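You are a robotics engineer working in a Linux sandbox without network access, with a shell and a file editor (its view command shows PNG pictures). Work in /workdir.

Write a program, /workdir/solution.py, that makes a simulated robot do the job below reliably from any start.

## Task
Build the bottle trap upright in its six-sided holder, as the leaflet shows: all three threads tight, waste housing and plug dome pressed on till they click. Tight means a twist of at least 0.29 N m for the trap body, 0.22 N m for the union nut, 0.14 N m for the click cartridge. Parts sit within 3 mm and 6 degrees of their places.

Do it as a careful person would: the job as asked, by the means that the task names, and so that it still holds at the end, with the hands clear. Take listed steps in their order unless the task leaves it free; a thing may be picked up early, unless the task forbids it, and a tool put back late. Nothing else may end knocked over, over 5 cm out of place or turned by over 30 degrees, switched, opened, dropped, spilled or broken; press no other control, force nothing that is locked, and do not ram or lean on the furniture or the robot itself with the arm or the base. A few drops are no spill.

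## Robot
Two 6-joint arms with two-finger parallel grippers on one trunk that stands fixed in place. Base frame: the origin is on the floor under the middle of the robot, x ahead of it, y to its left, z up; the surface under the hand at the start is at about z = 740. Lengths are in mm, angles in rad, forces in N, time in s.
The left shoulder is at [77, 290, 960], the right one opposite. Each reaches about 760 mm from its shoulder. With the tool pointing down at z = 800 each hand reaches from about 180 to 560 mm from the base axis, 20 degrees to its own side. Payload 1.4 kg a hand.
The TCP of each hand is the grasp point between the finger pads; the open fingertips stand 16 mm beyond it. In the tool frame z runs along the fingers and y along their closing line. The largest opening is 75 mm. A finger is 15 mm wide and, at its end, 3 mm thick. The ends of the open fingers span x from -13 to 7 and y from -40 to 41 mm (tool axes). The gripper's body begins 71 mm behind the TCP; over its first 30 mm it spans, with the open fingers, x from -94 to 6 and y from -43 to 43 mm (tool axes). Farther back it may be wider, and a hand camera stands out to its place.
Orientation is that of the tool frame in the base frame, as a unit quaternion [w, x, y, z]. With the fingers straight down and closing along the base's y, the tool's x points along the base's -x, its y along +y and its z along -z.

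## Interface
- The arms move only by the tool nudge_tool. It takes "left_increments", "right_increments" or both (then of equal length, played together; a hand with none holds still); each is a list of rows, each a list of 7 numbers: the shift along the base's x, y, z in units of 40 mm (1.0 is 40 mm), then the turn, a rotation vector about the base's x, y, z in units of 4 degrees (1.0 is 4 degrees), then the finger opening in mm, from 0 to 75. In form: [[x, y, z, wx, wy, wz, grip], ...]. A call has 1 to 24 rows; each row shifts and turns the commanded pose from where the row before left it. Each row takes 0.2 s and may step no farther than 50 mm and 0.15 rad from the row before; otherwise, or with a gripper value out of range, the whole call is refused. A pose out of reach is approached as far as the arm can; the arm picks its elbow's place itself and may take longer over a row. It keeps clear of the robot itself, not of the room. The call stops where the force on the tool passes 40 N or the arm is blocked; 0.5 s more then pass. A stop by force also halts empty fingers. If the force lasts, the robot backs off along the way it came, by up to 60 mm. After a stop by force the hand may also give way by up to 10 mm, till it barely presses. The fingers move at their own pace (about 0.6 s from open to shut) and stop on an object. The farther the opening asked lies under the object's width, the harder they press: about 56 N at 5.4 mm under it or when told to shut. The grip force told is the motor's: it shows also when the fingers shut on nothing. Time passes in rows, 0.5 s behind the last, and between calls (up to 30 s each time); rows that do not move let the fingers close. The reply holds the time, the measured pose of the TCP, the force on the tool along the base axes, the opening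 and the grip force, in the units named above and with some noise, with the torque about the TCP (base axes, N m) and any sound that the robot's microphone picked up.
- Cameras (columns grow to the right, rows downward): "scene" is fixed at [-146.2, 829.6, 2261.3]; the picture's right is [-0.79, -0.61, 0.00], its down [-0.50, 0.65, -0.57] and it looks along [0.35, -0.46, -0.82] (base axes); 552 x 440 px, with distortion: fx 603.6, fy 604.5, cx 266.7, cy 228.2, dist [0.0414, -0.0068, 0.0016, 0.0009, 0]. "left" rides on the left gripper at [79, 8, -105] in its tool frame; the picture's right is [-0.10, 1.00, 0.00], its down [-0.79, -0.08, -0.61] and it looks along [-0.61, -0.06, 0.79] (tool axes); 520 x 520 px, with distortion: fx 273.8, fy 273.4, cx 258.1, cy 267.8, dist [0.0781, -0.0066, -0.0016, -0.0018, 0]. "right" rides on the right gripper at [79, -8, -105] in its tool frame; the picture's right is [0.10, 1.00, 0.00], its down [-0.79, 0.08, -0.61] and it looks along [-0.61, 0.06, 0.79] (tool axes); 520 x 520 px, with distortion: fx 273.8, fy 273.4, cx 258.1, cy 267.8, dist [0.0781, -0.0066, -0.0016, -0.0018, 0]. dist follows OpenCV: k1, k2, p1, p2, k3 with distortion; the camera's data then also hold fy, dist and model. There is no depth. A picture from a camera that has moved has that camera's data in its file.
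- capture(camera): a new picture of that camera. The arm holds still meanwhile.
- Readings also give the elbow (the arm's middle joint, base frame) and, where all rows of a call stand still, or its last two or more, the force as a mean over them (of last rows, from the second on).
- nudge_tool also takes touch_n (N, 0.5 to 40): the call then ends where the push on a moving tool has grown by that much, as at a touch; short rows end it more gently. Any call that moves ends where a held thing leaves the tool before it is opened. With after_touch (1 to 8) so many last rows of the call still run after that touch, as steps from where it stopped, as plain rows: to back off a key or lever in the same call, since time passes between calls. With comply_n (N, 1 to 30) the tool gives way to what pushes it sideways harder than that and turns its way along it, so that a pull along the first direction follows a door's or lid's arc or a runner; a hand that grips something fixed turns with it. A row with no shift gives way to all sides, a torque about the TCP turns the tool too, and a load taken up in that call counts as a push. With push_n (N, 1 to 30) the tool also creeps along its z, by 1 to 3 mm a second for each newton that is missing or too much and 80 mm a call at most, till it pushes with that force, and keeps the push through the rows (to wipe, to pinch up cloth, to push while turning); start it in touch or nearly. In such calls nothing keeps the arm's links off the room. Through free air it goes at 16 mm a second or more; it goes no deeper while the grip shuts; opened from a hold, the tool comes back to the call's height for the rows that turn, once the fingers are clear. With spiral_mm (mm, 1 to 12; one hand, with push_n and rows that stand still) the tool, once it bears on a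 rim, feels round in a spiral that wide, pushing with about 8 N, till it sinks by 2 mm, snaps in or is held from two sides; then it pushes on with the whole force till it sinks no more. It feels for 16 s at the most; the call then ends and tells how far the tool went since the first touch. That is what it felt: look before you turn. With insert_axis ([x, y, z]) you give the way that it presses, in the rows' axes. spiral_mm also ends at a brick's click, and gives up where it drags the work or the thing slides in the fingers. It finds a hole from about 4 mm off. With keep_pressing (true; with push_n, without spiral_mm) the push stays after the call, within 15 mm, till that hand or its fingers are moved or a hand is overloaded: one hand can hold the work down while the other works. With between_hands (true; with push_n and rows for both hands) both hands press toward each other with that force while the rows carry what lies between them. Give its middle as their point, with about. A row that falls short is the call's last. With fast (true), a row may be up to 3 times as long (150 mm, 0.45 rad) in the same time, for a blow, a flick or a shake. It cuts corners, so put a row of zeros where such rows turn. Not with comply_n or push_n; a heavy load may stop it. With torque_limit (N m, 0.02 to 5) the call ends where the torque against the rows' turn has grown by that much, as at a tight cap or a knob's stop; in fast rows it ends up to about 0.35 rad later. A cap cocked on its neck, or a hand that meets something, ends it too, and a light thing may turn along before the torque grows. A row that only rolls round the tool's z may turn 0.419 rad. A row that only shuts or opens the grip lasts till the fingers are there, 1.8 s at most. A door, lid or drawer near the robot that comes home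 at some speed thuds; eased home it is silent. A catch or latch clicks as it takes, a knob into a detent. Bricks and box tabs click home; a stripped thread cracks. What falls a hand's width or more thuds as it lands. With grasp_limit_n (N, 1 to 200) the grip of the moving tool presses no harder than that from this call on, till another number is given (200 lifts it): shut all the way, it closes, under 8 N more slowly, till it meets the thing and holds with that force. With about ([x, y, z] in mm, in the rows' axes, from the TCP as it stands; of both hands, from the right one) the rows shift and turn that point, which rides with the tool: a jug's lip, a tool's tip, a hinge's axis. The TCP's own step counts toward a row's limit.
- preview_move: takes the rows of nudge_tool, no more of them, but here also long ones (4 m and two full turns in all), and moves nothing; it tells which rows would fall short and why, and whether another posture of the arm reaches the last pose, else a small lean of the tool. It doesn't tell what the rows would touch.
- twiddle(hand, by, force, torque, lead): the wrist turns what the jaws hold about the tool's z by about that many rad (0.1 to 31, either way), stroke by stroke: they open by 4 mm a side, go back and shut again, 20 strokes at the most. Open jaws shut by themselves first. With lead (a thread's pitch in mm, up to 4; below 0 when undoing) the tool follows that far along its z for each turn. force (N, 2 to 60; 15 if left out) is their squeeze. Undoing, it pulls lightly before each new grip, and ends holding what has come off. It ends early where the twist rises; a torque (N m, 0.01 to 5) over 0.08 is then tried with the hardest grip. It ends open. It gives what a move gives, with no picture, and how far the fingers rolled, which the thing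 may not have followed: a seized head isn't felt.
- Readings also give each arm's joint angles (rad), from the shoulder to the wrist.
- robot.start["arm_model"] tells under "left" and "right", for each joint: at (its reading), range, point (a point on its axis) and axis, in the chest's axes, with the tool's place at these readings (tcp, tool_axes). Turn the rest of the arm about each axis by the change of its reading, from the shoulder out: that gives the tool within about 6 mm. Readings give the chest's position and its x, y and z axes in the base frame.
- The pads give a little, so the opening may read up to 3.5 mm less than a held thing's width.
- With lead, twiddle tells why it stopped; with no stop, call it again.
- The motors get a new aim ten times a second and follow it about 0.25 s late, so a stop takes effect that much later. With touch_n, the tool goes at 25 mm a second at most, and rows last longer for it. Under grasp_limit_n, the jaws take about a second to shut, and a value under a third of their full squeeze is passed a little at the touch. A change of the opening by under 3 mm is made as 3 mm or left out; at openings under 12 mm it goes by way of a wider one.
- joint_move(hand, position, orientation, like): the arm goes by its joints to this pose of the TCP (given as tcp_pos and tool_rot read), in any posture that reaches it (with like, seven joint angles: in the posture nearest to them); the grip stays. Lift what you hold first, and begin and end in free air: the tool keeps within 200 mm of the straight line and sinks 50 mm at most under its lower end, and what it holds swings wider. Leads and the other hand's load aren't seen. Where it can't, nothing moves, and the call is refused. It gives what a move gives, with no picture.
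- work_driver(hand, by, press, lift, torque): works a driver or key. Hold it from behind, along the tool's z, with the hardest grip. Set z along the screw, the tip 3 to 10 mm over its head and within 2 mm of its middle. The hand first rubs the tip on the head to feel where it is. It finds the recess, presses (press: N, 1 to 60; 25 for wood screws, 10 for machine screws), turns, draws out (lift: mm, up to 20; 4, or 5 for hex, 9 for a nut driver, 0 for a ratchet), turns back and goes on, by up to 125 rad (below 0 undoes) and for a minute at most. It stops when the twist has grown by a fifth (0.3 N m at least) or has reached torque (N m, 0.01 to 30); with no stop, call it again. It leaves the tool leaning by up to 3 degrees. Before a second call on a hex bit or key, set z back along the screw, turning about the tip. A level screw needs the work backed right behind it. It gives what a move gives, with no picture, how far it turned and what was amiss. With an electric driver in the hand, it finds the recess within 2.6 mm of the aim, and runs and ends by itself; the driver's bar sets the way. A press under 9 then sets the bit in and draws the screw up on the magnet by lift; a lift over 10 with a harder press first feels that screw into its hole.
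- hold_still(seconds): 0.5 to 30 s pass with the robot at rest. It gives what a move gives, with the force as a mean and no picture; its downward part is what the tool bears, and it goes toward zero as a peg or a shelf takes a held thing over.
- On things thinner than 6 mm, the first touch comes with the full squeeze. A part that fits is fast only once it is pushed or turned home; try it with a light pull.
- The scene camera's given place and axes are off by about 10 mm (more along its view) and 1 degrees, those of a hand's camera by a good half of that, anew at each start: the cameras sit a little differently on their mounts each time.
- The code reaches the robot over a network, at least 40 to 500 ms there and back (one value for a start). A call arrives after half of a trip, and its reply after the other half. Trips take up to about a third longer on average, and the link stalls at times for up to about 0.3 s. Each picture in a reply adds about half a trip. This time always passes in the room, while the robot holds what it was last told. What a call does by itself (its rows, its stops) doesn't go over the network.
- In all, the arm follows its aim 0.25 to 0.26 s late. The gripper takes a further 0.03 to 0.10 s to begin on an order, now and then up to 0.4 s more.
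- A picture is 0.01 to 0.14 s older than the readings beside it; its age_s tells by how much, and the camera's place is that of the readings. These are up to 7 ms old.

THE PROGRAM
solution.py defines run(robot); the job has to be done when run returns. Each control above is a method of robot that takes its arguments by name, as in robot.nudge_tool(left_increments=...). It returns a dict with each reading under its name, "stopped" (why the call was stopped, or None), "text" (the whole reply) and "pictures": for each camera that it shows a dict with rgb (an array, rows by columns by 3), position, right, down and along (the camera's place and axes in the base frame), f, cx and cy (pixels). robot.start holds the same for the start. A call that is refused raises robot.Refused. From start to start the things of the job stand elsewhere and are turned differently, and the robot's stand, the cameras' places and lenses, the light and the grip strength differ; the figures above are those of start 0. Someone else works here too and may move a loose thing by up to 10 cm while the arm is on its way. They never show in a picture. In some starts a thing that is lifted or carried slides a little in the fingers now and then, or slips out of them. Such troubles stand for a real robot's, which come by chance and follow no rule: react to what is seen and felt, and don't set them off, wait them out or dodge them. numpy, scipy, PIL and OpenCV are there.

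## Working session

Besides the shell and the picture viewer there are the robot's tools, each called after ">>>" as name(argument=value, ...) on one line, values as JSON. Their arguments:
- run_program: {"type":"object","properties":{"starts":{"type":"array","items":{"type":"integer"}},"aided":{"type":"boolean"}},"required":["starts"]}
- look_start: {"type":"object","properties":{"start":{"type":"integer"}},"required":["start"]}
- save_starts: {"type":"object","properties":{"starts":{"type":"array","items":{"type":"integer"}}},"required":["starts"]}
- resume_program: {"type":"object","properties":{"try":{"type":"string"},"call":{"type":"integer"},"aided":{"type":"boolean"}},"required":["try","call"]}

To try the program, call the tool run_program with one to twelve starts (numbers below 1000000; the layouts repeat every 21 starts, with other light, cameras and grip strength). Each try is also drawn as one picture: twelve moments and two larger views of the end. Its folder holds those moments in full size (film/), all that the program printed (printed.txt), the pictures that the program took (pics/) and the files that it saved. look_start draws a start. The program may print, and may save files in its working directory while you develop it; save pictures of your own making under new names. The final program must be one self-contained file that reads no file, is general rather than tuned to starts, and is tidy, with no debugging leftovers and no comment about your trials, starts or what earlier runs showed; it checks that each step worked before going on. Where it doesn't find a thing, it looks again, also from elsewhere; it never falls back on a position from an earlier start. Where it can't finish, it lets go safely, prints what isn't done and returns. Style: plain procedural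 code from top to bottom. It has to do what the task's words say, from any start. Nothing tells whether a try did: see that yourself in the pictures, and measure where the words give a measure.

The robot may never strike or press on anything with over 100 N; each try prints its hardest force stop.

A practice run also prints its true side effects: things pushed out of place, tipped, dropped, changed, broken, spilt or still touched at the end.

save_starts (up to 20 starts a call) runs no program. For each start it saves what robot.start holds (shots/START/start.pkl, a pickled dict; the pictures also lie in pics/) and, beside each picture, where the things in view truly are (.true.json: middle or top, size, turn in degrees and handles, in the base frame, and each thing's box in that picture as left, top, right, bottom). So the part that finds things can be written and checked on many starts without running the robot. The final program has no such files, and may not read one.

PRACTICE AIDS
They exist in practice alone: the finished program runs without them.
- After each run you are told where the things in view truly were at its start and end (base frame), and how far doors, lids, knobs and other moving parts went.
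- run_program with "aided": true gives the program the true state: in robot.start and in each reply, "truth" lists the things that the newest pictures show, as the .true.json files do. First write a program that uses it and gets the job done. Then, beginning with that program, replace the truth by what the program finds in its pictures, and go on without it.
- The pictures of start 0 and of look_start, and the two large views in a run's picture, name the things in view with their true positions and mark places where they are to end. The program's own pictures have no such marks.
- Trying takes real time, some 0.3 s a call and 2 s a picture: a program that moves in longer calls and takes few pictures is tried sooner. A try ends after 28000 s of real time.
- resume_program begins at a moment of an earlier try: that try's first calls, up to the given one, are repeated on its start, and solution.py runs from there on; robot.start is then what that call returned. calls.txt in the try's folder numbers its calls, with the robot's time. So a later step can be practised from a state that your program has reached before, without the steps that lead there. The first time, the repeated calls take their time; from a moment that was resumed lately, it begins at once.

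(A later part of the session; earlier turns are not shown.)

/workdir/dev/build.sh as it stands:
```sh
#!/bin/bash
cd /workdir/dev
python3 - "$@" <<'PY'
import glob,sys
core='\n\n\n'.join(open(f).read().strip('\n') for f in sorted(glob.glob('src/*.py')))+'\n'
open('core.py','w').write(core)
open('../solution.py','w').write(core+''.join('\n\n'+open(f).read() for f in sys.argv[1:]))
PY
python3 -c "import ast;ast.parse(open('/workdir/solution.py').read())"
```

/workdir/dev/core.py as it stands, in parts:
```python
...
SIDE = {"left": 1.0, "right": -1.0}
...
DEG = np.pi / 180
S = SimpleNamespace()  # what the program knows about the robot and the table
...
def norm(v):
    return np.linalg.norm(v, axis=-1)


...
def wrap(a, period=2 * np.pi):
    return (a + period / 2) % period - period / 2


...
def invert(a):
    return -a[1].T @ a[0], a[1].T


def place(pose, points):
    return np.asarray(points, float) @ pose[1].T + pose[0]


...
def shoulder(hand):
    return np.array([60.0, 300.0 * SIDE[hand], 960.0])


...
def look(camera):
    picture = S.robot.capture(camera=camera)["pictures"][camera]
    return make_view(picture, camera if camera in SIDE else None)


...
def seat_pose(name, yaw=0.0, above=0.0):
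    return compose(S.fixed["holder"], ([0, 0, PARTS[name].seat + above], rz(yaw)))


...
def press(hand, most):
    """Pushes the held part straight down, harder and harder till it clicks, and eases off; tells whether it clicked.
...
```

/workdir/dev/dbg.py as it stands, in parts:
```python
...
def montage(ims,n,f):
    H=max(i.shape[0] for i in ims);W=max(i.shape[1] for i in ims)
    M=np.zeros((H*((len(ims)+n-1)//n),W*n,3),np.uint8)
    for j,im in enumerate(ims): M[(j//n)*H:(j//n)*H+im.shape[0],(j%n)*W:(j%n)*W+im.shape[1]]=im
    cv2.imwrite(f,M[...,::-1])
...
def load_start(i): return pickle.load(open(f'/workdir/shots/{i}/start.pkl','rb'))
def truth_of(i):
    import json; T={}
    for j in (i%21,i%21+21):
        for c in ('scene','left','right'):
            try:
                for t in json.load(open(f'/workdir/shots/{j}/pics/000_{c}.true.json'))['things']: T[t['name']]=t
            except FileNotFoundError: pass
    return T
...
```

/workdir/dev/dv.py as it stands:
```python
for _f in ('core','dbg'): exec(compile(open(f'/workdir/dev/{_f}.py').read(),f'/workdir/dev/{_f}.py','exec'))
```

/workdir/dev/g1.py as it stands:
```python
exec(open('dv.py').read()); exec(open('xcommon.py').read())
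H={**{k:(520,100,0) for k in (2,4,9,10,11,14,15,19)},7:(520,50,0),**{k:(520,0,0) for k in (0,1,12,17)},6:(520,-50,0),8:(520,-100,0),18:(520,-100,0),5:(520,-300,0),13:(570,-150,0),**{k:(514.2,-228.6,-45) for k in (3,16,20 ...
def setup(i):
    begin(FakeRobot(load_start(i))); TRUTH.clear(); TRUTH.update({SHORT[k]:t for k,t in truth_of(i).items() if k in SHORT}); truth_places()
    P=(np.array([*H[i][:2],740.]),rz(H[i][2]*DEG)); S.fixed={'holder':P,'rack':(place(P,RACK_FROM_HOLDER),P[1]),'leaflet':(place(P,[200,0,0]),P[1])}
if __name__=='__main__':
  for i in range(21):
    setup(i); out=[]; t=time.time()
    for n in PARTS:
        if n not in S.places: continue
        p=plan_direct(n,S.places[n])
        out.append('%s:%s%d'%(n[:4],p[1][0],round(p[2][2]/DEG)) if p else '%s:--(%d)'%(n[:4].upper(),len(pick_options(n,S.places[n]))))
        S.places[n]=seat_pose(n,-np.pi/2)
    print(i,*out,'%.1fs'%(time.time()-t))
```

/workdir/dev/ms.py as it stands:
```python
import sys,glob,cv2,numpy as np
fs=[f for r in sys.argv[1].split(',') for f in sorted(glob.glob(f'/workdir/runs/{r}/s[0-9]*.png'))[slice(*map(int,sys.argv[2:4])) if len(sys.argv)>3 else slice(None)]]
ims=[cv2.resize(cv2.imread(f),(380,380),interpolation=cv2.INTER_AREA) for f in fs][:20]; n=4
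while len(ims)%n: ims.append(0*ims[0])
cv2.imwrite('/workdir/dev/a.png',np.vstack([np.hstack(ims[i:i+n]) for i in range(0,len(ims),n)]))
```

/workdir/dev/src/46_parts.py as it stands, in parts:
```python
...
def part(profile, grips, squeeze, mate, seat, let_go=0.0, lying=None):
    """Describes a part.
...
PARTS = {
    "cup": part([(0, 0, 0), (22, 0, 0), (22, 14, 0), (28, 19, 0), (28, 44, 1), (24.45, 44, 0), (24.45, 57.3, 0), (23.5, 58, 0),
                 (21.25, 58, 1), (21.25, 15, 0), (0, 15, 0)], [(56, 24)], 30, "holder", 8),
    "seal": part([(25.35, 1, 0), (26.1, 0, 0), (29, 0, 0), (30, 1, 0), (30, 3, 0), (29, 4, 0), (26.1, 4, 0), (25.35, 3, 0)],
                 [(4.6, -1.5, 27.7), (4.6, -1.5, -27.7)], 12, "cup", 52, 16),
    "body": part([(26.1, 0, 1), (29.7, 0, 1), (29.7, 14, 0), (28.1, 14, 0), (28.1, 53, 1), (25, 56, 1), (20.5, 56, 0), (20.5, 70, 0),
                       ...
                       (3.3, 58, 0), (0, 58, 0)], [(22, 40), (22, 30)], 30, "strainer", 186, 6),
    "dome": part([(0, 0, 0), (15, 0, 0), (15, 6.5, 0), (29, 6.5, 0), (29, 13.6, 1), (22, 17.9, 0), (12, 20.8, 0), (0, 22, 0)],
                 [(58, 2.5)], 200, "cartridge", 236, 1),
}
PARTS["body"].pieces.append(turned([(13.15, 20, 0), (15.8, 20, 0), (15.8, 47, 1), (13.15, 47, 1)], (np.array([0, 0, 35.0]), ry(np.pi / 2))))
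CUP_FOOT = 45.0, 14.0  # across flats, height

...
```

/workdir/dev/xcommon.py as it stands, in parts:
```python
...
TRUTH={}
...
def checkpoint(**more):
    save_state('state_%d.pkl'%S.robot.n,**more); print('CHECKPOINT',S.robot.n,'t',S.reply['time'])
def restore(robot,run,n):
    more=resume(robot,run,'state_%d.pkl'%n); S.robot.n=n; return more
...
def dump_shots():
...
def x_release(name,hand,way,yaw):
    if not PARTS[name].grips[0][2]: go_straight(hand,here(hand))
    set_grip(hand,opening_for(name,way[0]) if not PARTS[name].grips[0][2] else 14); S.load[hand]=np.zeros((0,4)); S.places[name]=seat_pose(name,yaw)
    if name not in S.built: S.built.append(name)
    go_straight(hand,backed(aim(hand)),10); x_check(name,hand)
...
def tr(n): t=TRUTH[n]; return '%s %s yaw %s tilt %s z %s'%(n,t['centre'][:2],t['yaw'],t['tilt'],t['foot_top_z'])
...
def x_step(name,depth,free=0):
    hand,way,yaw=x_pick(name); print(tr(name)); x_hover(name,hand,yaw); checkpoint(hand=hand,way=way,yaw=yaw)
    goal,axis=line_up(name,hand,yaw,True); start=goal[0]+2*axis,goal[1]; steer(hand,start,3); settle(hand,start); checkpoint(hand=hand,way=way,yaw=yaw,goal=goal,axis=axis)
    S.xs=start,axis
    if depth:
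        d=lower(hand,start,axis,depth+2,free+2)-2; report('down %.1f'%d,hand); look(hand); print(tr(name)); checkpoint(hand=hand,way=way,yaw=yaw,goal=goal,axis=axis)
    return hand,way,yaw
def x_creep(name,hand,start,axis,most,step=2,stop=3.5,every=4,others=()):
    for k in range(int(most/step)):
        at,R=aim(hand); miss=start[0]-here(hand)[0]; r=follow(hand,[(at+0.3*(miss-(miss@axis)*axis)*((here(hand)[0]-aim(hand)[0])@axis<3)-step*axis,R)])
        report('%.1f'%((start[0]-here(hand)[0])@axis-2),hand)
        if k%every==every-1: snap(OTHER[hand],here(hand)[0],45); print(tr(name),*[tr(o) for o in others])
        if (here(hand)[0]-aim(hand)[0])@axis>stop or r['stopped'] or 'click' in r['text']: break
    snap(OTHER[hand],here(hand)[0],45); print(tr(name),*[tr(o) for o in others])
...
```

```bash
cd /workdir/dev; cat ../runs/035_start19/printed.txt | sed 's/stops so far: 1, the hardest at 46 N//' | cut -c1-200 | awk '!/^send/ || NR>45' | tail -62
```

```text
cartridge [519.0, 102.0] yaw 143.0 tilt 0 z [928.0, 986.0] housing [519.0, 102.0] yaw -82.0 tilt 0 z [908.0, 957.0]
send       t1201 at [523.09 107.82 981.84] lag [-1.28 -1.38  3.35] [-0.09  0.43 -0.45] F [2.4, -0.4, 1.5] T [0.01, 0.0, 0.02] gap 36.2 0.1  
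send       t1205 at [517.87  94.82 981.47] lag [-1.94 -1.85  3.73] [-0.14 -0.11  0.08] F [-2.2, 4.0, -1.3] T [-0.01, 0.0, -0.04] gap 36.2 0.0  
send       t1206 at [517.97  95.02 981.67] lag [-2.05 -2.05  3.53] [-0.14 -0.11  0.08] F [-0.5, -0.1, 0.1] T [-0.01, 0.04, 0.02] gap 20.0 60.7  
send       t1214 at [522.86 107.43 981.37] lag [-1.05 -0.99  3.41] [ 0.16  0.56 -0.41] F [-8.3, -0.1, 0.4] T [-0.06, -0.04, 0.07] gap 20.0 59.8  
cartridge [519.0, 102.0] yaw 23.0 tilt 0 z [927.0, 986.0] housing [519.0, 102.0] yaw -82.0 tilt 0 z [908.0, 957.0]
send       t1215 at [522.69 107.52 980.93] lag [-0.88 -1.08  3.85] [-0.16  0.35 -0.42] F [1.0, 0.2, -0.7] T [-0.03, 0.01, 0.01] gap 36.2 0.0  
send       t1220 at [516.86  94.7  980.83] lag [-0.94 -1.72  3.96] [-0.36 -0.27 -0.21] F [-6.8, 5.8, -3.7] T [0.0, -0.05, -0.05] gap 36.2 0.0  
send       t1221 at [517.26  95.   980.62] lag [-1.34 -2.02  4.16] [-0.32 -0.26 -0.31] F [2.3, -2.0, 2.3] T [0.03, 0.09, -0.03] gap 20.0 60.0  
send       t1227 at [523.18 108.55 980.24] lag [-1.37 -2.1   4.13] [-0.23  0.23 -0.9 ] F [-5.9, -0.5, -0.2] T [-0.02, 0.05, 0.07] gap 20.0 59.9  
cartridge [519.0, 102.0] yaw -97.0 tilt 0 z [927.0, 985.0] housing [519.0, 102.0] yaw -82.0 tilt 0 z [908.0, 957.0]
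send       t1229 at [523.55 108.2  980.57] lag [-1.74 -1.76  3.79] [-0.39  0.14 -0.25] F [-4.0, 0.0, -2.4] T [0.03, 0.02, -0.01] gap 36.2 0.1  
send       t1233 at [517.08  95.01 981.26] lag [-1.16 -2.04  3.1 ] [ 0.02 -0.44 -0.03] F [-4.7, 3.8, -1.8] T [-0.01, 0.01, -0.01] gap 36.2 0.1  
send       t1235 at [516.96  94.83 980.47] lag [-1.03 -1.85  3.9 ] [-0.1  -0.21  0.06] F [4.6, -1.7, 1.0] T [0.01, 0.12, 0.02] gap 20.0 60.4  
send       t1242 at [522.96 106.92 979.85] lag [-1.15 -0.48  4.1 ] [-0.06  0.4  -0.53] F [-2.1, -0.3, -0.4] T [-0.09, 0.02, 0.08] gap 20.0 60.3  
cartridge [519.0, 101.0] yaw 143.0 tilt 0 z [927.0, 985.0] housing [519.0, 101.0] yaw -81.0 tilt 0 z [908.0, 957.0]
send       t1244 at [523.18 106.91 979.33] lag [-1.37 -0.47  4.62] [-0.16  0.35 -0.42] F [2.2, -1.3, 0.2] T [0.0, 0.0, 0.0] gap 36.2 0.0  
send       t1248 at [516.89  95.6  980.33] lag [-0.96 -2.63  3.62] [-0.41 -0.6  -0.1 ] F [-5.4, 6.0, -3.6] T [-0.04, 0.03, -0.03] gap 36.2 0.2  
send       t1249 at [517.77  94.3  980.02] lag [-1.84 -1.33  3.93] [-0.4  -0.32 -0.07] F [4.2, -2.1, 1.1] T [0.0, 0.08, -0.01] gap 20.0 59.7  
send       t1257 at [522.84 107.13 979.37] lag [-1.03 -0.69  4.16] [-0.07  0.55 -0.59] F [-8.1, -0.9, -0.4] T [-0.09, 0.04, 0.1] gap 20.0 60.3  
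cartridge [519.0, 102.0] yaw 23.0 tilt 0 z [926.0, 985.0] housing [519.0, 102.0] yaw -81.0 tilt 0 z [908.0, 957.0]
send       t1258 at [523.26 106.91 979.87] lag [-1.45 -0.47  3.67] [-0.1   0.64 -0.36] F [-3.4, -0.5, -1.4] T [0.0, -0.03, -0.01] gap 36.2 0.1  
send       t1263 at [516.89  94.79 980.02] lag [-0.96 -1.82  3.52] [-0.37 -0.7  -0.11] F [-5.9, 6.4, -3.3] T [-0.04, -0.03, -0.01] gap 36.2 0.0  
send       t1264 at [517.27  94.71 980.44] lag [-1.35 -1.73  3.09] [-0.26 -0.38 -0.04] F [3.0, -2.3, 4.0] T [-0.01, 0.14, -0.03] gap 20.0 59.9  
send       t1279 at [521.01 106.01 980.29] lag [0. 0. 0.] [0. 0. 0.] F [5.3, -1.2, 2.6] T [0.03, 0.12, -0.04] gap 20.0 60.1 stopped in row 18 (left hand): the torque grew by the amount asked; the comm
cartridge [519.0, 102.0] yaw -80.0 tilt 0 z [926.0, 984.0] housing [519.0, 102.0] yaw -81.0 tilt 0 z [908.0, 957.0]
send       t1281 at [520.9  106.56 981.03] lag [-1.46 -0.74  2.14] [-0.18 -0.14 -0.85] F [-3.8, -0.8, -0.2] T [-0.1, -0.06, 0.1] gap 20.0 60.5  
send       t1282 at [521.32 107.51 981.26] lag [-1.67 -1.61  1.91] [-0.42 -0.25 -1.24] F [-5.4, 0.4, -0.8] T [-0.08, -0.06, 0.21] gap 20.0 60.3  
send       t1283 at [521.39 108.27 980.83] lag [-1.53 -2.28  2.33] [-0.48  0.01 -1.51] F [-7.9, -0.1, -1.0] T [-0.13, -0.1, 0.24] gap 20.0 59.7  
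send       t1284 at [522.   108.21 981.24] lag [-1.93 -2.15  1.92] [-0.56 -0.14 -1.68] F [2.3, -1.4, -0.4] T [-0.04, 0.02, 0.19] gap 20.0 59.9  
send       t1285 at [522.11 108.15 981.47] lag [-1.83 -2.02  1.69] [-0.56 -0.11 -1.68] F [5.2, -2.6, -0.4] T [-0.08, 0.05, 0.23] gap 20.0 60.2  
send       t1286 at [522.45 108.57 981.05] lag [-1.96 -2.38  2.1 ] [-0.65 -0.22 -1.35] F [-5.0, -0.3, -2.8] T [-0.05, -0.02, 0.17] gap 20.0 59.9  
send       t1286 at [523.06 108.51 981.06] lag [-2.35 -2.26  2.08] [-0.65 -0.25 -1.49] F [-4.5, 0.1, -2.4] T [-0.04, -0.02, 0.16] gap 20.0 59.9  
send       t1288 at [523.15 108.65 980.89] lag [-2.23 -2.35  2.25] [-0.73 -0.22 -1.67] F [-8.1, 0.0, -0.3] T [-0.05, -0.1, 0.29] gap 20.0 60.0  
send       t1289 at [522.84 107.87 981.74] lag [-1.7  -1.53  1.4 ] [-0.72 -0.   -1.67] F [9.7, -3.2, 1.7] T [0.04, 0.16, 0.36] gap 20.0 60.6  
send       t1290 at [523.57 108.91 981.31] lag [-2.21 -2.53  1.81] [-0.68 -0.14 -1.69] F [-3.1, -0.3, -2.0] T [-0.06, 0.03, 0.21] gap 20.0 59.7  
send       t1291 at [523.98 108.73 981.32] lag [-2.4  -2.32  1.8 ] [-0.65 -0.08 -1.62] F [-7.3, -1.5, -3.1] T [-0.09, 0.02, 0.37] gap 20.0 59.9  
send       t1292 at [524.5  108.55 981.42] lag [-2.7 -2.1  1.7] [-0.8  -0.06 -1.62] F [-5.0, 1.0, -1.6] T [-0.02, 0.02, 0.19] gap 20.0 60.3  
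send       t1293 at [523.22 107.94 981.37] lag [-1.42 -1.5   1.75] [-0.3  -0.24 -0.91] F [3.4, -0.3, 1.1] T [0.04, 0.03, 0.06] gap 36.2 0.1  
send       t1297 at [515.85  94.31 982.97] lag [ 0.08 -1.33  0.15] [-0.1  -0.06 -0.06] F [-5.9, 5.0, -3.1] T [-0.04, 0.0, -0.06] gap 36.2 0.1  
send       t1299 at [516.35  94.01 983.28] lag [-0.42 -1.03 -0.16] [ 0.13  0.02 -0.08] F [-1.4, 0.7, 0.0] T [-0.01, 0.05, 0.01] gap 20.2 59.6  
send       t1300 at [516.33  94.26 983.25] lag [0. 0. 0.] [0. 0. 0.] F [-4.0, 4.9, -1.4] T [0.03, 0.02, -0.06] gap 20.0 59.8 stopped in row 3 (left hand): the torque grew by the amount asked; the comm
cartridge [520.0, 103.0] yaw -97.0 tilt 1 z [926.0, 984.0] housing [520.0, 102.0] yaw -82.0 tilt 1 z [908.0, 957.0]
send       t1301 at [516.42  93.28 982.96] lag [-0.66 -0.08  0.15] [ 0.11  0.4  -0.92] F [2.7, -1.8, 1.8] T [-0.06, 0.07, 0.07] gap 20.0 60.4  
send       t1302 at [516.93  94.55 983.36] lag [-1.29 -1.16 -0.24] [ 0.06  0.55 -1.49] F [4.4, -3.8, 0.7] T [-0.03, -0.01, 0.17] gap 20.0 60.3  
send       t1303 at [517.35  95.44 983.39] lag [-1.83 -1.87 -0.28] [ 0.05  0.69 -1.53] F [4.6, -2.8, 1.8] T [0.02, -0.01, 0.21] gap 20.0 59.9  
send       t1304 at [517.67  95.1  983.17] lag [-2.26 -1.34 -0.06] [-0.04  0.68 -1.87] F [2.6, -1.9, 0.5] T [-0.06, -0.04, 0.26] gap 20.0 60.5  
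send       t1305 at [517.18  95.43 983.15] lag [-1.88 -1.47 -0.04] [ 0.15  0.8  -1.42] F [-5.5, 4.9, -0.4] T [0.08, -0.13, 0.41] gap 20.0 60.4  
send       t1306 at [517.3   95.27 983.42] lag [-2.1  -1.12 -0.31] [ 0.17  0.74 -2.01] F [1.9, -1.3, -0.2] T [0.02, -0.11, 0.28] gap 20.0 60.5  
send       t1307 at [517.2   95.88 983.47] lag [-2.1  -1.53 -0.35] [ 0.22  1.11 -1.99] F [3.7, -3.9, 1.1] T [-0.03, -0.03, 0.26] gap 20.0 60.0  
send       t1308 at [517.55  96.25 983.58] lag [-2.55 -1.7  -0.46] [ 0.28  0.79 -1.95] F [4.5, -2.3, 0.4] T [-0.04, -0.09, 0.26] gap 20.0 60.1  
send       t1309 at [517.28  95.83 983.19] lag [-2.36 -1.08 -0.07] [ 0.44  0.74 -1.97] F [-5.9, 4.0, 0.5] T [0.05, -0.19, 0.42] gap 20.0 59.8  
send       t1310 at [517.19  96.31 983.39] lag [-2.36 -1.34 -0.28] [ 0.38  0.89 -2.19] F [4.2, -3.5, 0.7] T [-0.07, -0.07, 0.31] gap 20.0 59.6  
send       t1311 at [517.02  95.88 983.7 ] lag [-2.26 -0.71 -0.59] [ 0.51  0.94 -2.21] F [5.2, -4.5, 1.0] T [-0.11, 0.05, 0.4] gap 20.0 60.0  
send       t1312 at [517.66  96.76 984.11] lag [-2.97 -1.38 -0.99] [ 0.55  0.91 -2.3 ] F [6.3, -5.0, 0.9] T [0.02, 0.09, 0.55] gap 20.2 60.4  
send       t1313 at [517.97  97.54 983.58] lag [-0.31 -0.78  0.51] [-0.04 -0.18 -0.38] F [2.6, -0.7, -0.3] T [0.04, 0.0, 0.06] gap 20.2 60.1  
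send       t1314 at [518.27  97.23 984.67] lag [-0.61 -0.47 -0.57] [-0.   -0.13 -0.51] F [-1.8, 1.7, -1.8] T [0.03, 0.02, 0.0] gap 36.2 0.0  
send       t1316 at [ 493.19   86.99 1025.05] lag [-1.25  0.64  0.93] [ 0.05 -0.3  -0.15] F [-0.2, 1.9, -2.5] T [0.01, -0.04, -0.03] gap 36.2 0.0  
1458.4352755040045
CHECKPOINT 944 t 1316.1
cartridge [521.0, 101.0] yaw -111.0 tilt 0 z [926.0, 984.0] housing [521.0, 101.0] yaw -82.0 tilt 0 z [908.0, 957.0]
CHECKPOINT 949 t 1320.3
```

```bash
cd /workdir/dev
cat > e5.py <<'E'
def run(robot):
    try:
        m=restore(robot,'035_start19',949); name='dome'; S.places['cartridge']=seat_pose('cartridge')
        hand,way,yaw=x_step(name,0)
        x_creep(name,hand,*S.xs,16,1.5,3.0,3,['housing']); checkpoint(hand=hand,way=way,yaw=yaw)
        VERB[:]=[1]; print('clicked',press(hand,30)); VERB[0]=0; look(hand); print(tr(name),tr('cartridge'))
        x_release(name,hand,way,yaw); checkpoint()
    finally: dump_shots()
E
./build.sh xcommon.py e5.py
```

```text
(no output)
```

>>> resume_program(try="035_start19", call=949, aided=true)

```text
start 19: the program ran to its end; ended at 1395 s after 66 calls; force stops 0; side effects: none; picture: runs/036_start19/film.png
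truly, at the start (base frame, mm): trap cup middle [647.0, 428.0, 769.0], turned 82.0 degrees; cup seal middle [465.0, -67.0, 756.0], turned -90.0 degrees; dip tube middle [522.0, 420.0, 790.0], turned -92.0 degrees; cone washer middle [463.0, -145.0, 758.0], turned -93.0 degrees; basin gasket middle [607.0, -31.0, 744.0], turned -7.0 degrees; waste strainer middle [302.0, -277.0, 751.0], turned 104.0 degrees; trap body middle [423.0, 502.0, 766.0], turned 141.0 degrees; union nut middle [358.0, 261.0, 752.0], turned 175.0 degrees; waste housing middle [365.0, 160.0, 764.0], turned -86.0 degrees; click cartridge middle [410.0, 5.0, 751.0], turned -144.0 degrees; plug dome middle [616.0, -311.0, 751.0], turned 50.0 degrees
truly, at the end (base frame, mm): trap cup middle [520.0, 101.0, 777.0], turned 30.0 degrees; dip tube middle [521.0, 101.0, 874.0], turned -130.0 degrees; basin gasket middle [521.0, 100.0, 956.0], turned -1.0 degrees; waste strainer middle [521.0, 101.0, 952.0], turned 139.0 degrees; trap body middle [520.0, 109.0, 832.0], turned 90.0 degrees; union nut middle [520.0, 101.0, 868.0], turned 156.0 degrees; waste housing middle [521.0, 101.0, 932.0], turned -82.0 degrees; click cartridge middle [521.0, 101.0, 955.0], turned -111.0 degrees; plug dome middle [521.0, 101.0, 987.0], turned 86.0 degrees; leaflet middle [813.0, 90.0, 873.0], turned -95.0 degrees
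 1.4, 10.5] T [-0.1, 0.13, -0.04] gap 55.1 59.7  stops so far: 1, the hardest at 46 N
send       t1380 at [518.25  95.65 992.13] lag [-18.1  -15.47 -29.73] [-5.53  5.85  0.12] F [-2.2, -3.0, 9.6] T [-0.04, 0.03, 0.01] gap 55.1 59.8  stops so far: 1, the hardest at 46 N
send       t1381 at [518.83  94.33 990.86] lag [-21.8  -17.37 -34.48] [-6.37  6.79  0.01] F [1.1, 0.8, 13.6] T [-0.03, 0.07, 0.02] gap 55.1 59.0  stops so far: 1, the hardest at 46 N
send       t1382 at [518.74  94.63 990.04] lag [-25.39 -20.49 -39.54] [-7.33  7.91  0.1 ] F [0.5, 0.8, 14.8] T [0.03, 0.04, 0.0] gap 55.1 59.4  stops so far: 1, the hardest at 46 N
send       t1383 at [517.51  93.23 988.18] lag [-27.96 -22.17 -43.38] [-7.93  8.57  0.09] F [-4.2, -3.3, 17.1] T [-0.15, 0.21, 0.03] gap 55.1 59.9  heard: snap | stops so far: 1, the hardest at 46 N
send       t1384 at [517.84  94.92 989.04] lag [-22.72 -19.18 -37.17] [-6.69  7.12 -0.05] F [-3.4, -3.2, 14.7] T [-0.08, 0.16, 0.04] gap 55.1 59.3  stops so far: 1, the hardest at 46 N
send       t1385 at [519.44  95.02 991.03] lag [-19.58 -15.52 -31.54] [-5.65  5.99  0.08] F [0.3, 0.2, 15.7] T [-0.18, 0.26, -0.01] gap 55.1 59.2  stops so far: 1, the hardest at 46 N
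send       t1386 at [519.45  95.15 992.32] lag [-14.86 -11.86 -25.02] [-4.26  4.65  0.1 ] F [1.8, 2.2, 13.2] T [-0.23, 0.42, -0.01] gap 55.1 59.6  stops so far: 1, the hardest at 46 N
send       t1387 at [520.04  94.94 993.63] lag [-10.88  -7.94 -18.36] [-3.19  3.08  0.1 ] F [2.6, 2.7, 8.2] T [-0.12, 0.1, -0.02] gap 55.1 59.4  stops so far: 1, the hardest at 46 N
send       t1388 at [520.65  95.15 994.12] lag [ -7.04  -4.51 -10.67] [-1.79  1.59  0.11] F [-5.9, -5.2, 1.1] T [-0.02, 0.0, -0.01] gap 55.1 59.9  stops so far: 1, the hardest at 46 N
send       t1389 at [520.94  94.85 995.64] lag [-2.92 -0.58 -3.68] [-0.78  0.19  0.09] F [3.1, 3.5, 3.9] T [-0.11, 0.09, -0.02] gap 55.1 59.2  stops so far: 1, the hardest at 46 N
send       t1390 at [521.24  95.36 996.52] lag [-0.38  1.25  1.23] [ 0.06 -0.87  0.17] F [7.4, 5.2, 2.8] T [-0.19, 0.08, -0.01] gap 55.1 59.6  stops so far: 1, the hardest at 46 N
clicked True
dome [521.0, 101.0] yaw 86.0 tilt 0 z [976.0, 998.0] cartridge [521.0, 101.0] yaw -111.0 tilt 0 z [926.0, 984.0]
   reg right [-0.68 -0.83 -0.44] 0.50/213
   reg left [-1.16 -2.03  0.25] 0.57/307
   see dome 0.53(0.50)/226 moved [0.44 0.13 2.32] at [  0.44   0.13 249.32] lean [0.71 0.14] | truth dome [521.0, 101.0] yaw 86.0 tilt 0 z [976.0, 998.0]
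CHECKPOINT 1015 t 1394.3
```

```bash
cd /workdir/dev; cat ../runs/036_start19/printed.txt | sed 's/stops so far: 1, the hardest at 46 N//' | cut -c1-170 | head -40; python3 ms.py 036_start19 0 16
```

```text
== dome right 0 [315.  48.] 0.7829436221252869
seen 0.5750541604537703 114 [ 0.94 -2.56  4.03] [-0.09 -0.06 -0.  ]
at part    t1328 at [ 610.17 -315.18  762.74] lag [-0.52  1.01 -1.2 ] [-0.71 -0.35  0.19] F [-5.2, -0.6, 2.7] T [-0.01, 0.08, 0.01] gap 75.1 0.2  
settled    t1328 at [ 610.01 -314.37  761.8 ] lag [-0.67  0.81 -0.98] [-0.64 -0.59  0.3 ] F [-1.0, -1.5, 2.3] T [0.02, 0.05, 0.03] gap 75.1 0.1  
seen 0.3030180437546091 111 [-0.16  0.71 -0.25] [-0.  0. -0.]
settled    t1331 at [ 609.54 -313.26  761.28] lag [-0.29 -0.05 -0.65] [-0.71 -0.33  0.39] F [-0.6, -0.6, -0.5] T [0.03, 0.0, 0.02] gap 75.1 0.1  
hold err [ 0.02 -0.24 -0.05]
closed     t1333 at [ 610.74 -313.68  761.76] lag [-1.5   0.36 -1.13] [-0.37 -0.16  0.17] F [0.6, 0.3, -0.3] T [0.0, 0.01, 0.07] gap 55.1 60.1  
lifted     t1335 at [ 586.66 -315.73  806.96] lag [-0.34  0.55  1.39] [-0.36 -0.38  0.43] F [4.3, -0.1, -3.3] T [0.01, -0.06, -0.02] gap 55.1 59.8  
held 0.32281948060008603 105 [ 0.07  0.01 -0.38] [-0.01  0.    0.01]
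dome [591.0, -312.0] yaw 50.0 tilt 0 z [785.0, 808.0]
hover      t1346 at [ 518.54   90.83 1011.54] lag [-0.33  1.55  2.75] [-0.03 -0.76  0.31] F [3.9, 3.5, 0.6] T [0.01, 0.02, -0.01] gap 55.1 59.6  
watch True [ 447.74  194.12 1057.99]
CHECKPOINT 965 t 1349.8
   reg right [-0.83 -0.83 -0.61] 0.50/227
   reg left [-1.18 -2.47  0.12] 0.55/309
   see cartridge 0.57(0.55)/104 moved [ 0.06 -0.15 -1.55] at [  0.06  -0.15 242.45] lean [-0.05 -0.52] | truth cartridge [521.0, 101.0] yaw -111.0 tilt 0 z [926.0, 984.0]
   see dome 0.48(0.39)/179 moved [-2.07 -1.57 -0.24] at [ -2.78  -4.17 253.22] lean [1.73 0.56] | truth dome [518.0, 97.0] yaw 86.0 tilt 1 z [990.0, 1014.0]
   reg right [ 0.74 -3.12 -1.03] 0.51/223
   reg left [-1.51 -2.2   0.49] 0.56/309
   see cartridge 0.55(0.51)/101 moved [-0.2  -0.05  0.15] at [ -0.14  -0.2  242.6 ] lean [-0.02 -0.5 ] | truth cartridge [521.0, 101.0] yaw -111.0 tilt 0 z [926.0, 984.0]
   see dome 0.41(0.33)/174 moved [ 0.63 -0.87 -0.11] at [  0.25  -1.37 252.47] lean [ 0.06 -0.71] | truth dome [522.0, 98.0] yaw 85.0 tilt 1 z [989.0, 1013.0]
   reg right [ 0.41 -2.5  -0.24] 0.47/214
   reg left [-1.35 -2.34  0.31] 0.57/308
   see cartridge 0.55(0.51)/99 moved [ 0.12 -0.04 -0.09] at [ -0.02  -0.23 242.51] lean [-0.01 -0.51] | truth cartridge [521.0, 101.0] yaw -111.0 tilt 0 z [926.0, 984.0]
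   see dome 0.44(0.32)/169 moved [0.36 0.05 1.25] at [  0.65  -0.11 252.93] lean [0.21 0.79] | truth dome [522.0, 100.0] yaw 86.0 tilt 1 z [989.0, 1013.0]
   reg right [-0.29 -1.96 -0.6 ] 0.52/223
   reg left [-1.22 -2.3   0.26] 0.56/307
   see cartridge 0.50(0.50)/94 moved [ 0.03 -0.01 -0.02] at [  0.01  -0.24 242.49] lean [ 0.01 -0.55] | truth cartridge [521.0, 101.0] yaw -111.0 tilt 0 z [926.0, 984.0]
   see dome 0.47(0.39)/175 moved [ 0.01 -0.39 -1.68] at [ -0.43  -1.24 248.45] lean [-0.4   0.08] | truth dome [520.0, 100.0] yaw 86.0 tilt 1 z [985.0, 1009.0]
CHECKPOINT 984 t 1367.7
-2.2       t1369 at [ 520.16   96.5  1003.37] lag [-1.55  0.33  0.47] [ 0.03 -0.38  0.28] F [7.4, 6.1, 1.5] T [-0.06, 0.03, -0.05] gap 55.1 59.5  
1.4        t1370 at [519.05  95.98 999.78] lag [-0.55  0.59  2.54] [ 0.24 -0.53  0.2 ] F [5.2, 5.0, 1.2] T [-0.07, 0.03, 0.0] gap 55.1 59.2  
2.3        t1371 at [519.54  95.45 998.9 ] lag [-0.81  1.    1.91] [ 0.06 -0.48  0.27] F [7.4, 6.8, 2.0] T [-0.09, 0.05, -0.04] gap 55.1 59.8  
dome [520.0, 101.0] yaw 86.0 tilt 1 z [977.0, 1001.0] housing [520.0, 101.0] yaw -82.0 tilt 0 z [908.0, 957.0]
3.7        t1372 at [520.06  95.82 997.48] lag [-1.25  0.67  1.81] [ 0.07 -0.48  0.27] F [-5.0, -3.3, -3.1] T [0.03, -0.04, 0.01] gap 55.1 60.0  
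3.4        t1373 at [520.27  96.32 997.77] lag [-1.54  0.09  0.01] [-0.2  -0.02  0.21] F [3.8, 3.0, 2.1] T [-0.07, 0.07, -0.05] gap 55.1 60.1  
3.3        t1374 at [521.27  96.5  997.86] lag [-2.68 -0.31 -1.6 ] [-0.4   0.13  0.29] F [2.4, 3.9, 3.4] T [-0.07, 0.06, -0.02] gap 55.1 60.1  
dome [522.0, 103.0] yaw 86.0 tilt 2 z [976.0, 1002.0] housing [522.0, 102.0] yaw -82.0 tilt 1 z [908.0, 958.0]
3.4        t1375 at [520.77  96.41 997.77] lag [-2.62 -0.49 -3.02] [-0.55  0.24  0.23] F [2.8, 3.9, 3.1] T [-0.09, 0.08, -0.01] gap 55.1 59.5  
```

View /workdir/dev/a.png

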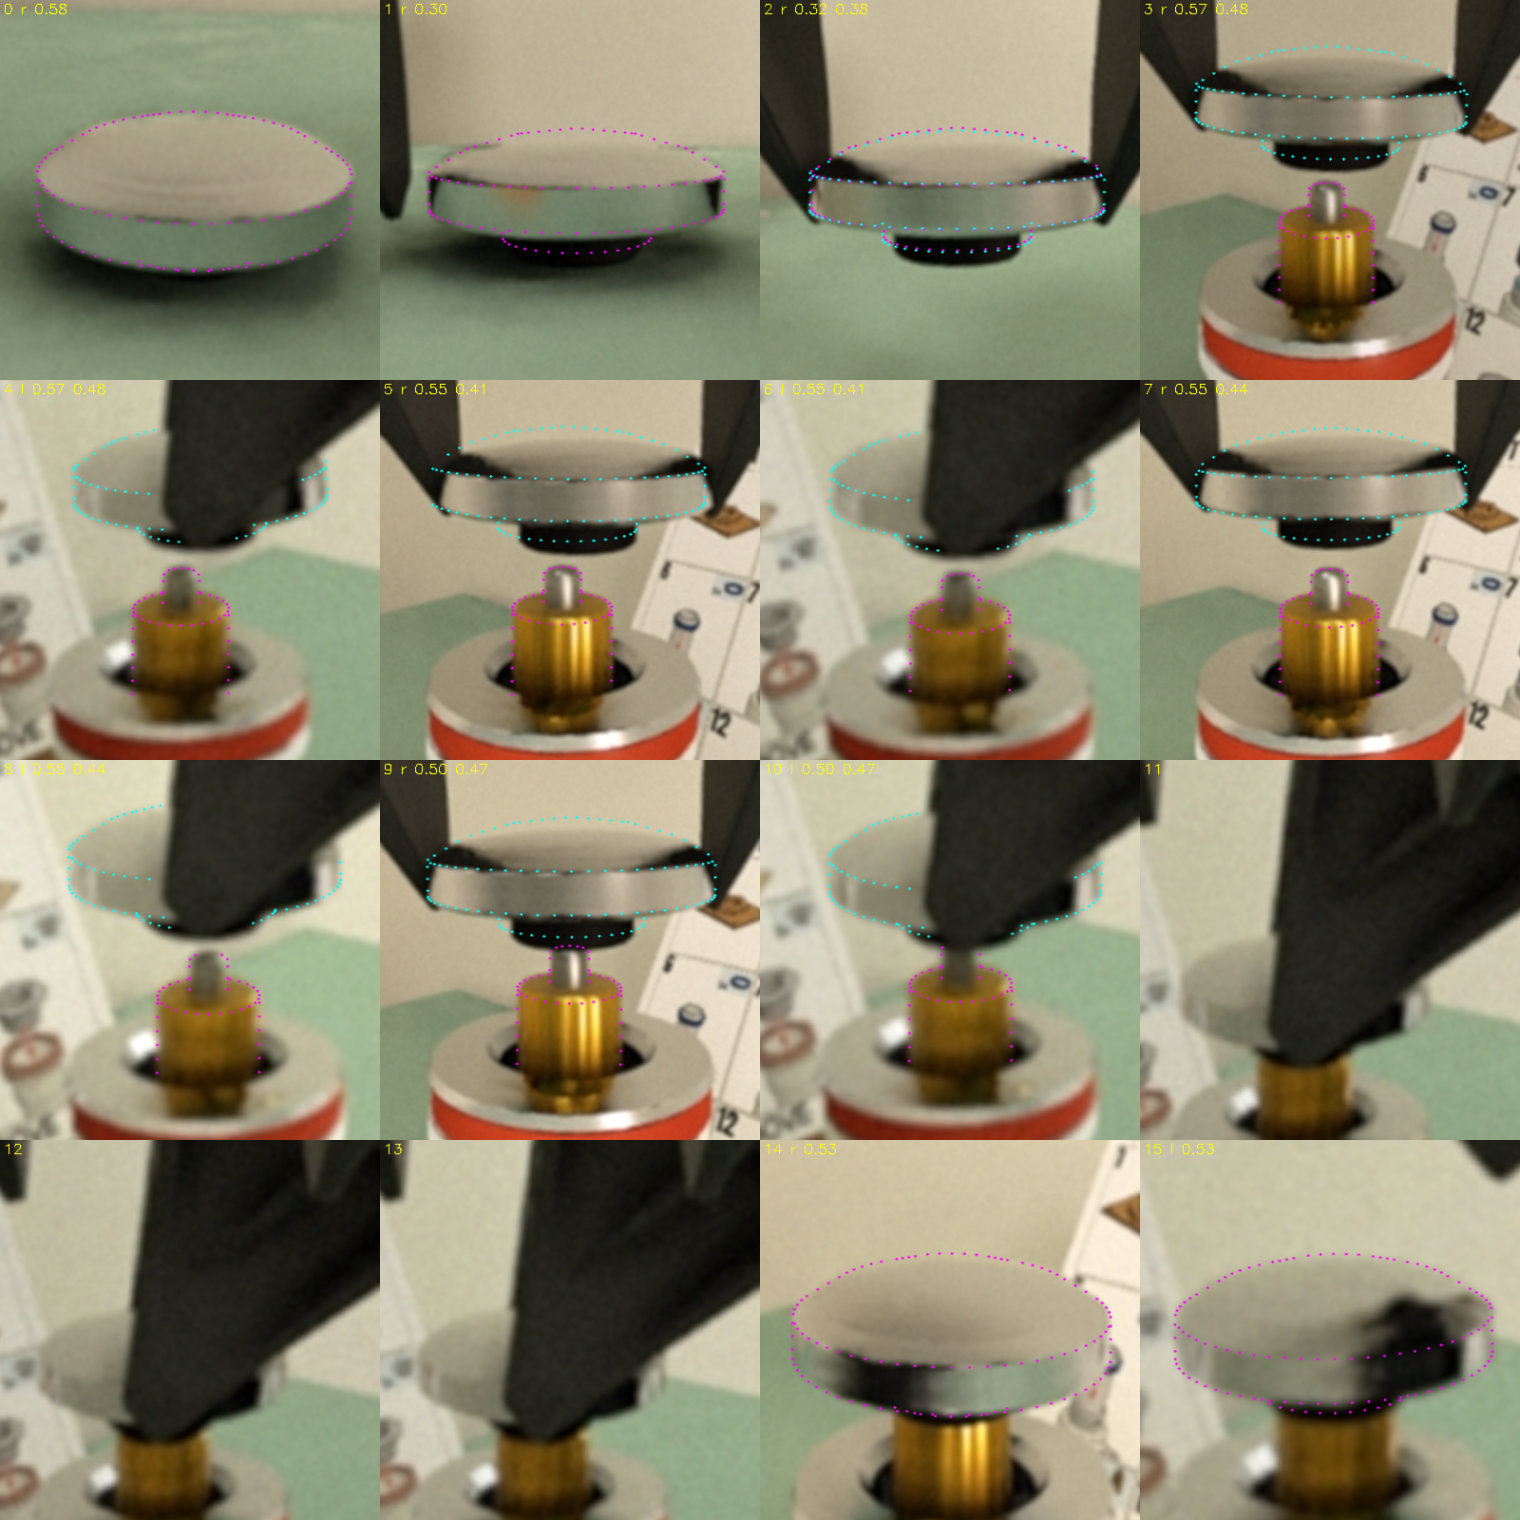

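View /workdir/runs/036_start19/film.png

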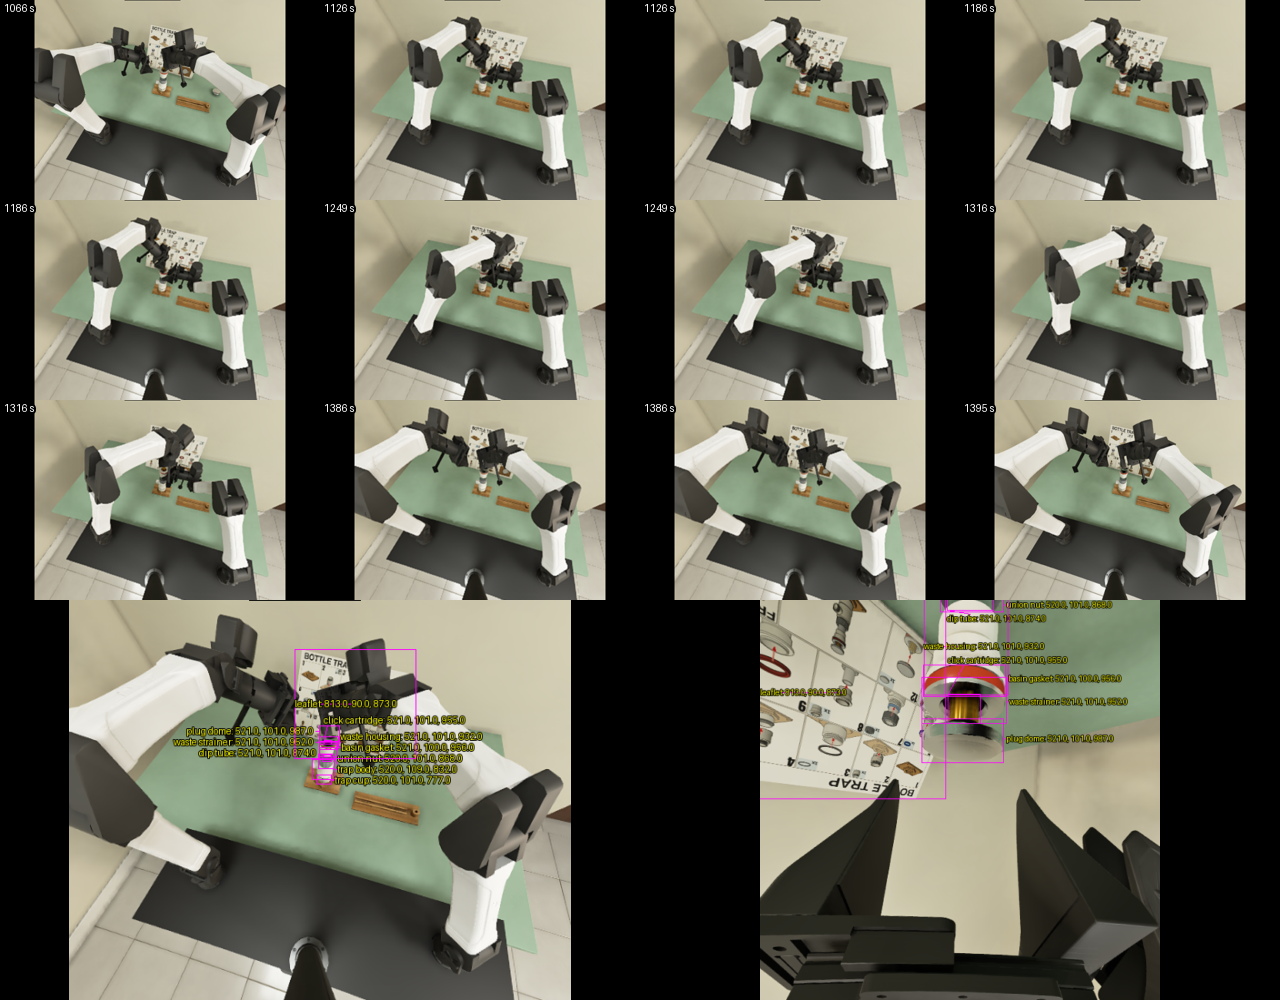

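```bash
cd /workdir/dev
python3 - <<'E'
p='src/46_parts.py'; s=open(p).read()
a=s.index('    "dome": part('); b=s.index('}\nPARTS["body"]')
s=s[:a]+'''    "dome": part([(0, 0, 0), (12.3, 0, 0), (12.3, 9, 0), (29, 9, 0), (28.2, 16.4, 1), (21, 19.2, 0), (11, 21.3, 0), (0, 22, 0)],
                 [(58, 5)], 200, "cartridge", 236, 1),
'''+s[b:]
open(p,'w').write(s)
E
./build.sh; python3 - <<'E'
exec(open('g1.py').read().split("if __name__")[0])
import collections
D=collections.defaultdict(list); L=[]
for i in range(21):
    setup(i); P=S.fixed['holder']
    for n,t in TRUTH.items(): D[n].append([*t['centre'][:2],*place(invert(P),t['centre'])[:2],t['foot_top_z'][0],min(norm((t['centre']-shoulder(h))[:2]) for h in SIDE)])
    T=truth_of(i); l=T['leaflet']; L.append([*place(invert(P),l['centre']),wrap((l['yaw']+90-H[i][2])*DEG)/DEG]); 
    if len(TRUTH)<11: print(i,'missing',set(PARTS)-set(TRUTH))
for n,v in D.items(): v=np.array(v); print('%-10s'%n,v.min(0).round(),v.max(0).round())
L=np.array(L); print(L.min(0),L.max(0),l)
E
```

```text
Traceback (most recent call last):
  File "<stdin>", line 7, in <module>
KeyError: 'leaflet'
```

```bash
cd /workdir/dev; python3 - <<'E'
exec(open('g1.py').read().split("if __name__")[0])
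import collections
D=collections.defaultdict(list); L=[]
for i in range(21):
    setup(i); P=S.fixed['holder']
    for n,t in TRUTH.items(): D[n].append([*t['centre'][:2],*place(invert(P),t['centre'])[:2],t['foot_top_z'][0],min(norm((t['centre']-shoulder(h))[:2]) for h in SIDE)])
    T=truth_of(i); l=T.get('leaflet')
    if l: L.append([*place(invert(P),l['centre']),wrap((l['yaw']+90-H[i][2])*DEG)/DEG]); ll=l
    if len(TRUTH)<11: print(i,'missing',set(PARTS)-set(TRUTH))
for n,v in D.items(): v=np.array(v); print('%-10s'%n,v.min(0).round(),v.max(0).round())
print(np.array(L).round(),L and ll)
ims=[load_start(i)['pictures']['scene']['rgb'] for i in (0,3,5,7,13,16)]; montage(ims,3,'a.png')
E
```

```text
2 missing {'strainer'}
cup        [ 345. -204. -185. -140.  740.  320.] [748. 480. 228. 380. 740. 689.]
seal       [ 352. -467.  -62. -169.  754.  292.] [ 515.  -61.  -50. -161.  754.  474.]
tube       [ 387.  -27. -191.   43.  740.  363.] [686. 530. 154. 430. 740. 658.]
washer     [ 304. -548.  -61. -256.  754.  250.] [ 515. -135.  -51. -235.  754.  471.]
gasket     [ 271. -613. -249. -470.  740.  243.] [703. 222. 284. 172. 740. 645.]
strainer   [ 101. -496. -218. -464.  740.  176.] [661. 162. 141.  62. 740. 623.]
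body       [ 301. -246. -219.   34.  725.  263.] [686. 502. 102. 402. 725. 641.]
nut        [ 332. -204. -188.  -81.  740.  301.] [655. 511. 135. 461. 740. 631.]
housing    [ 365. -201. -155.   60.  740.  336.] [711. 455. 189. 401. 740. 708.]
cartridge  [ 314. -478. -256. -454.  732.  257.] [747.  31. 227. -28. 748. 687.]
dome       [ 298. -580. -222. -449.  740.  239.] [ 672.  -26.  181. -126.  740.  623.]
[[277.  58. 133.   9.]] {'name': 'leaflet', 'centre': [751.0, -384.0, 873.0], 'size': [420.0, 193.0, 265.0], 'yaw': -126.0, 'tilt': 0, 'foot_top_z': [740.0, 1005.0], 'box': [-24, 258, 276, 548]}
```

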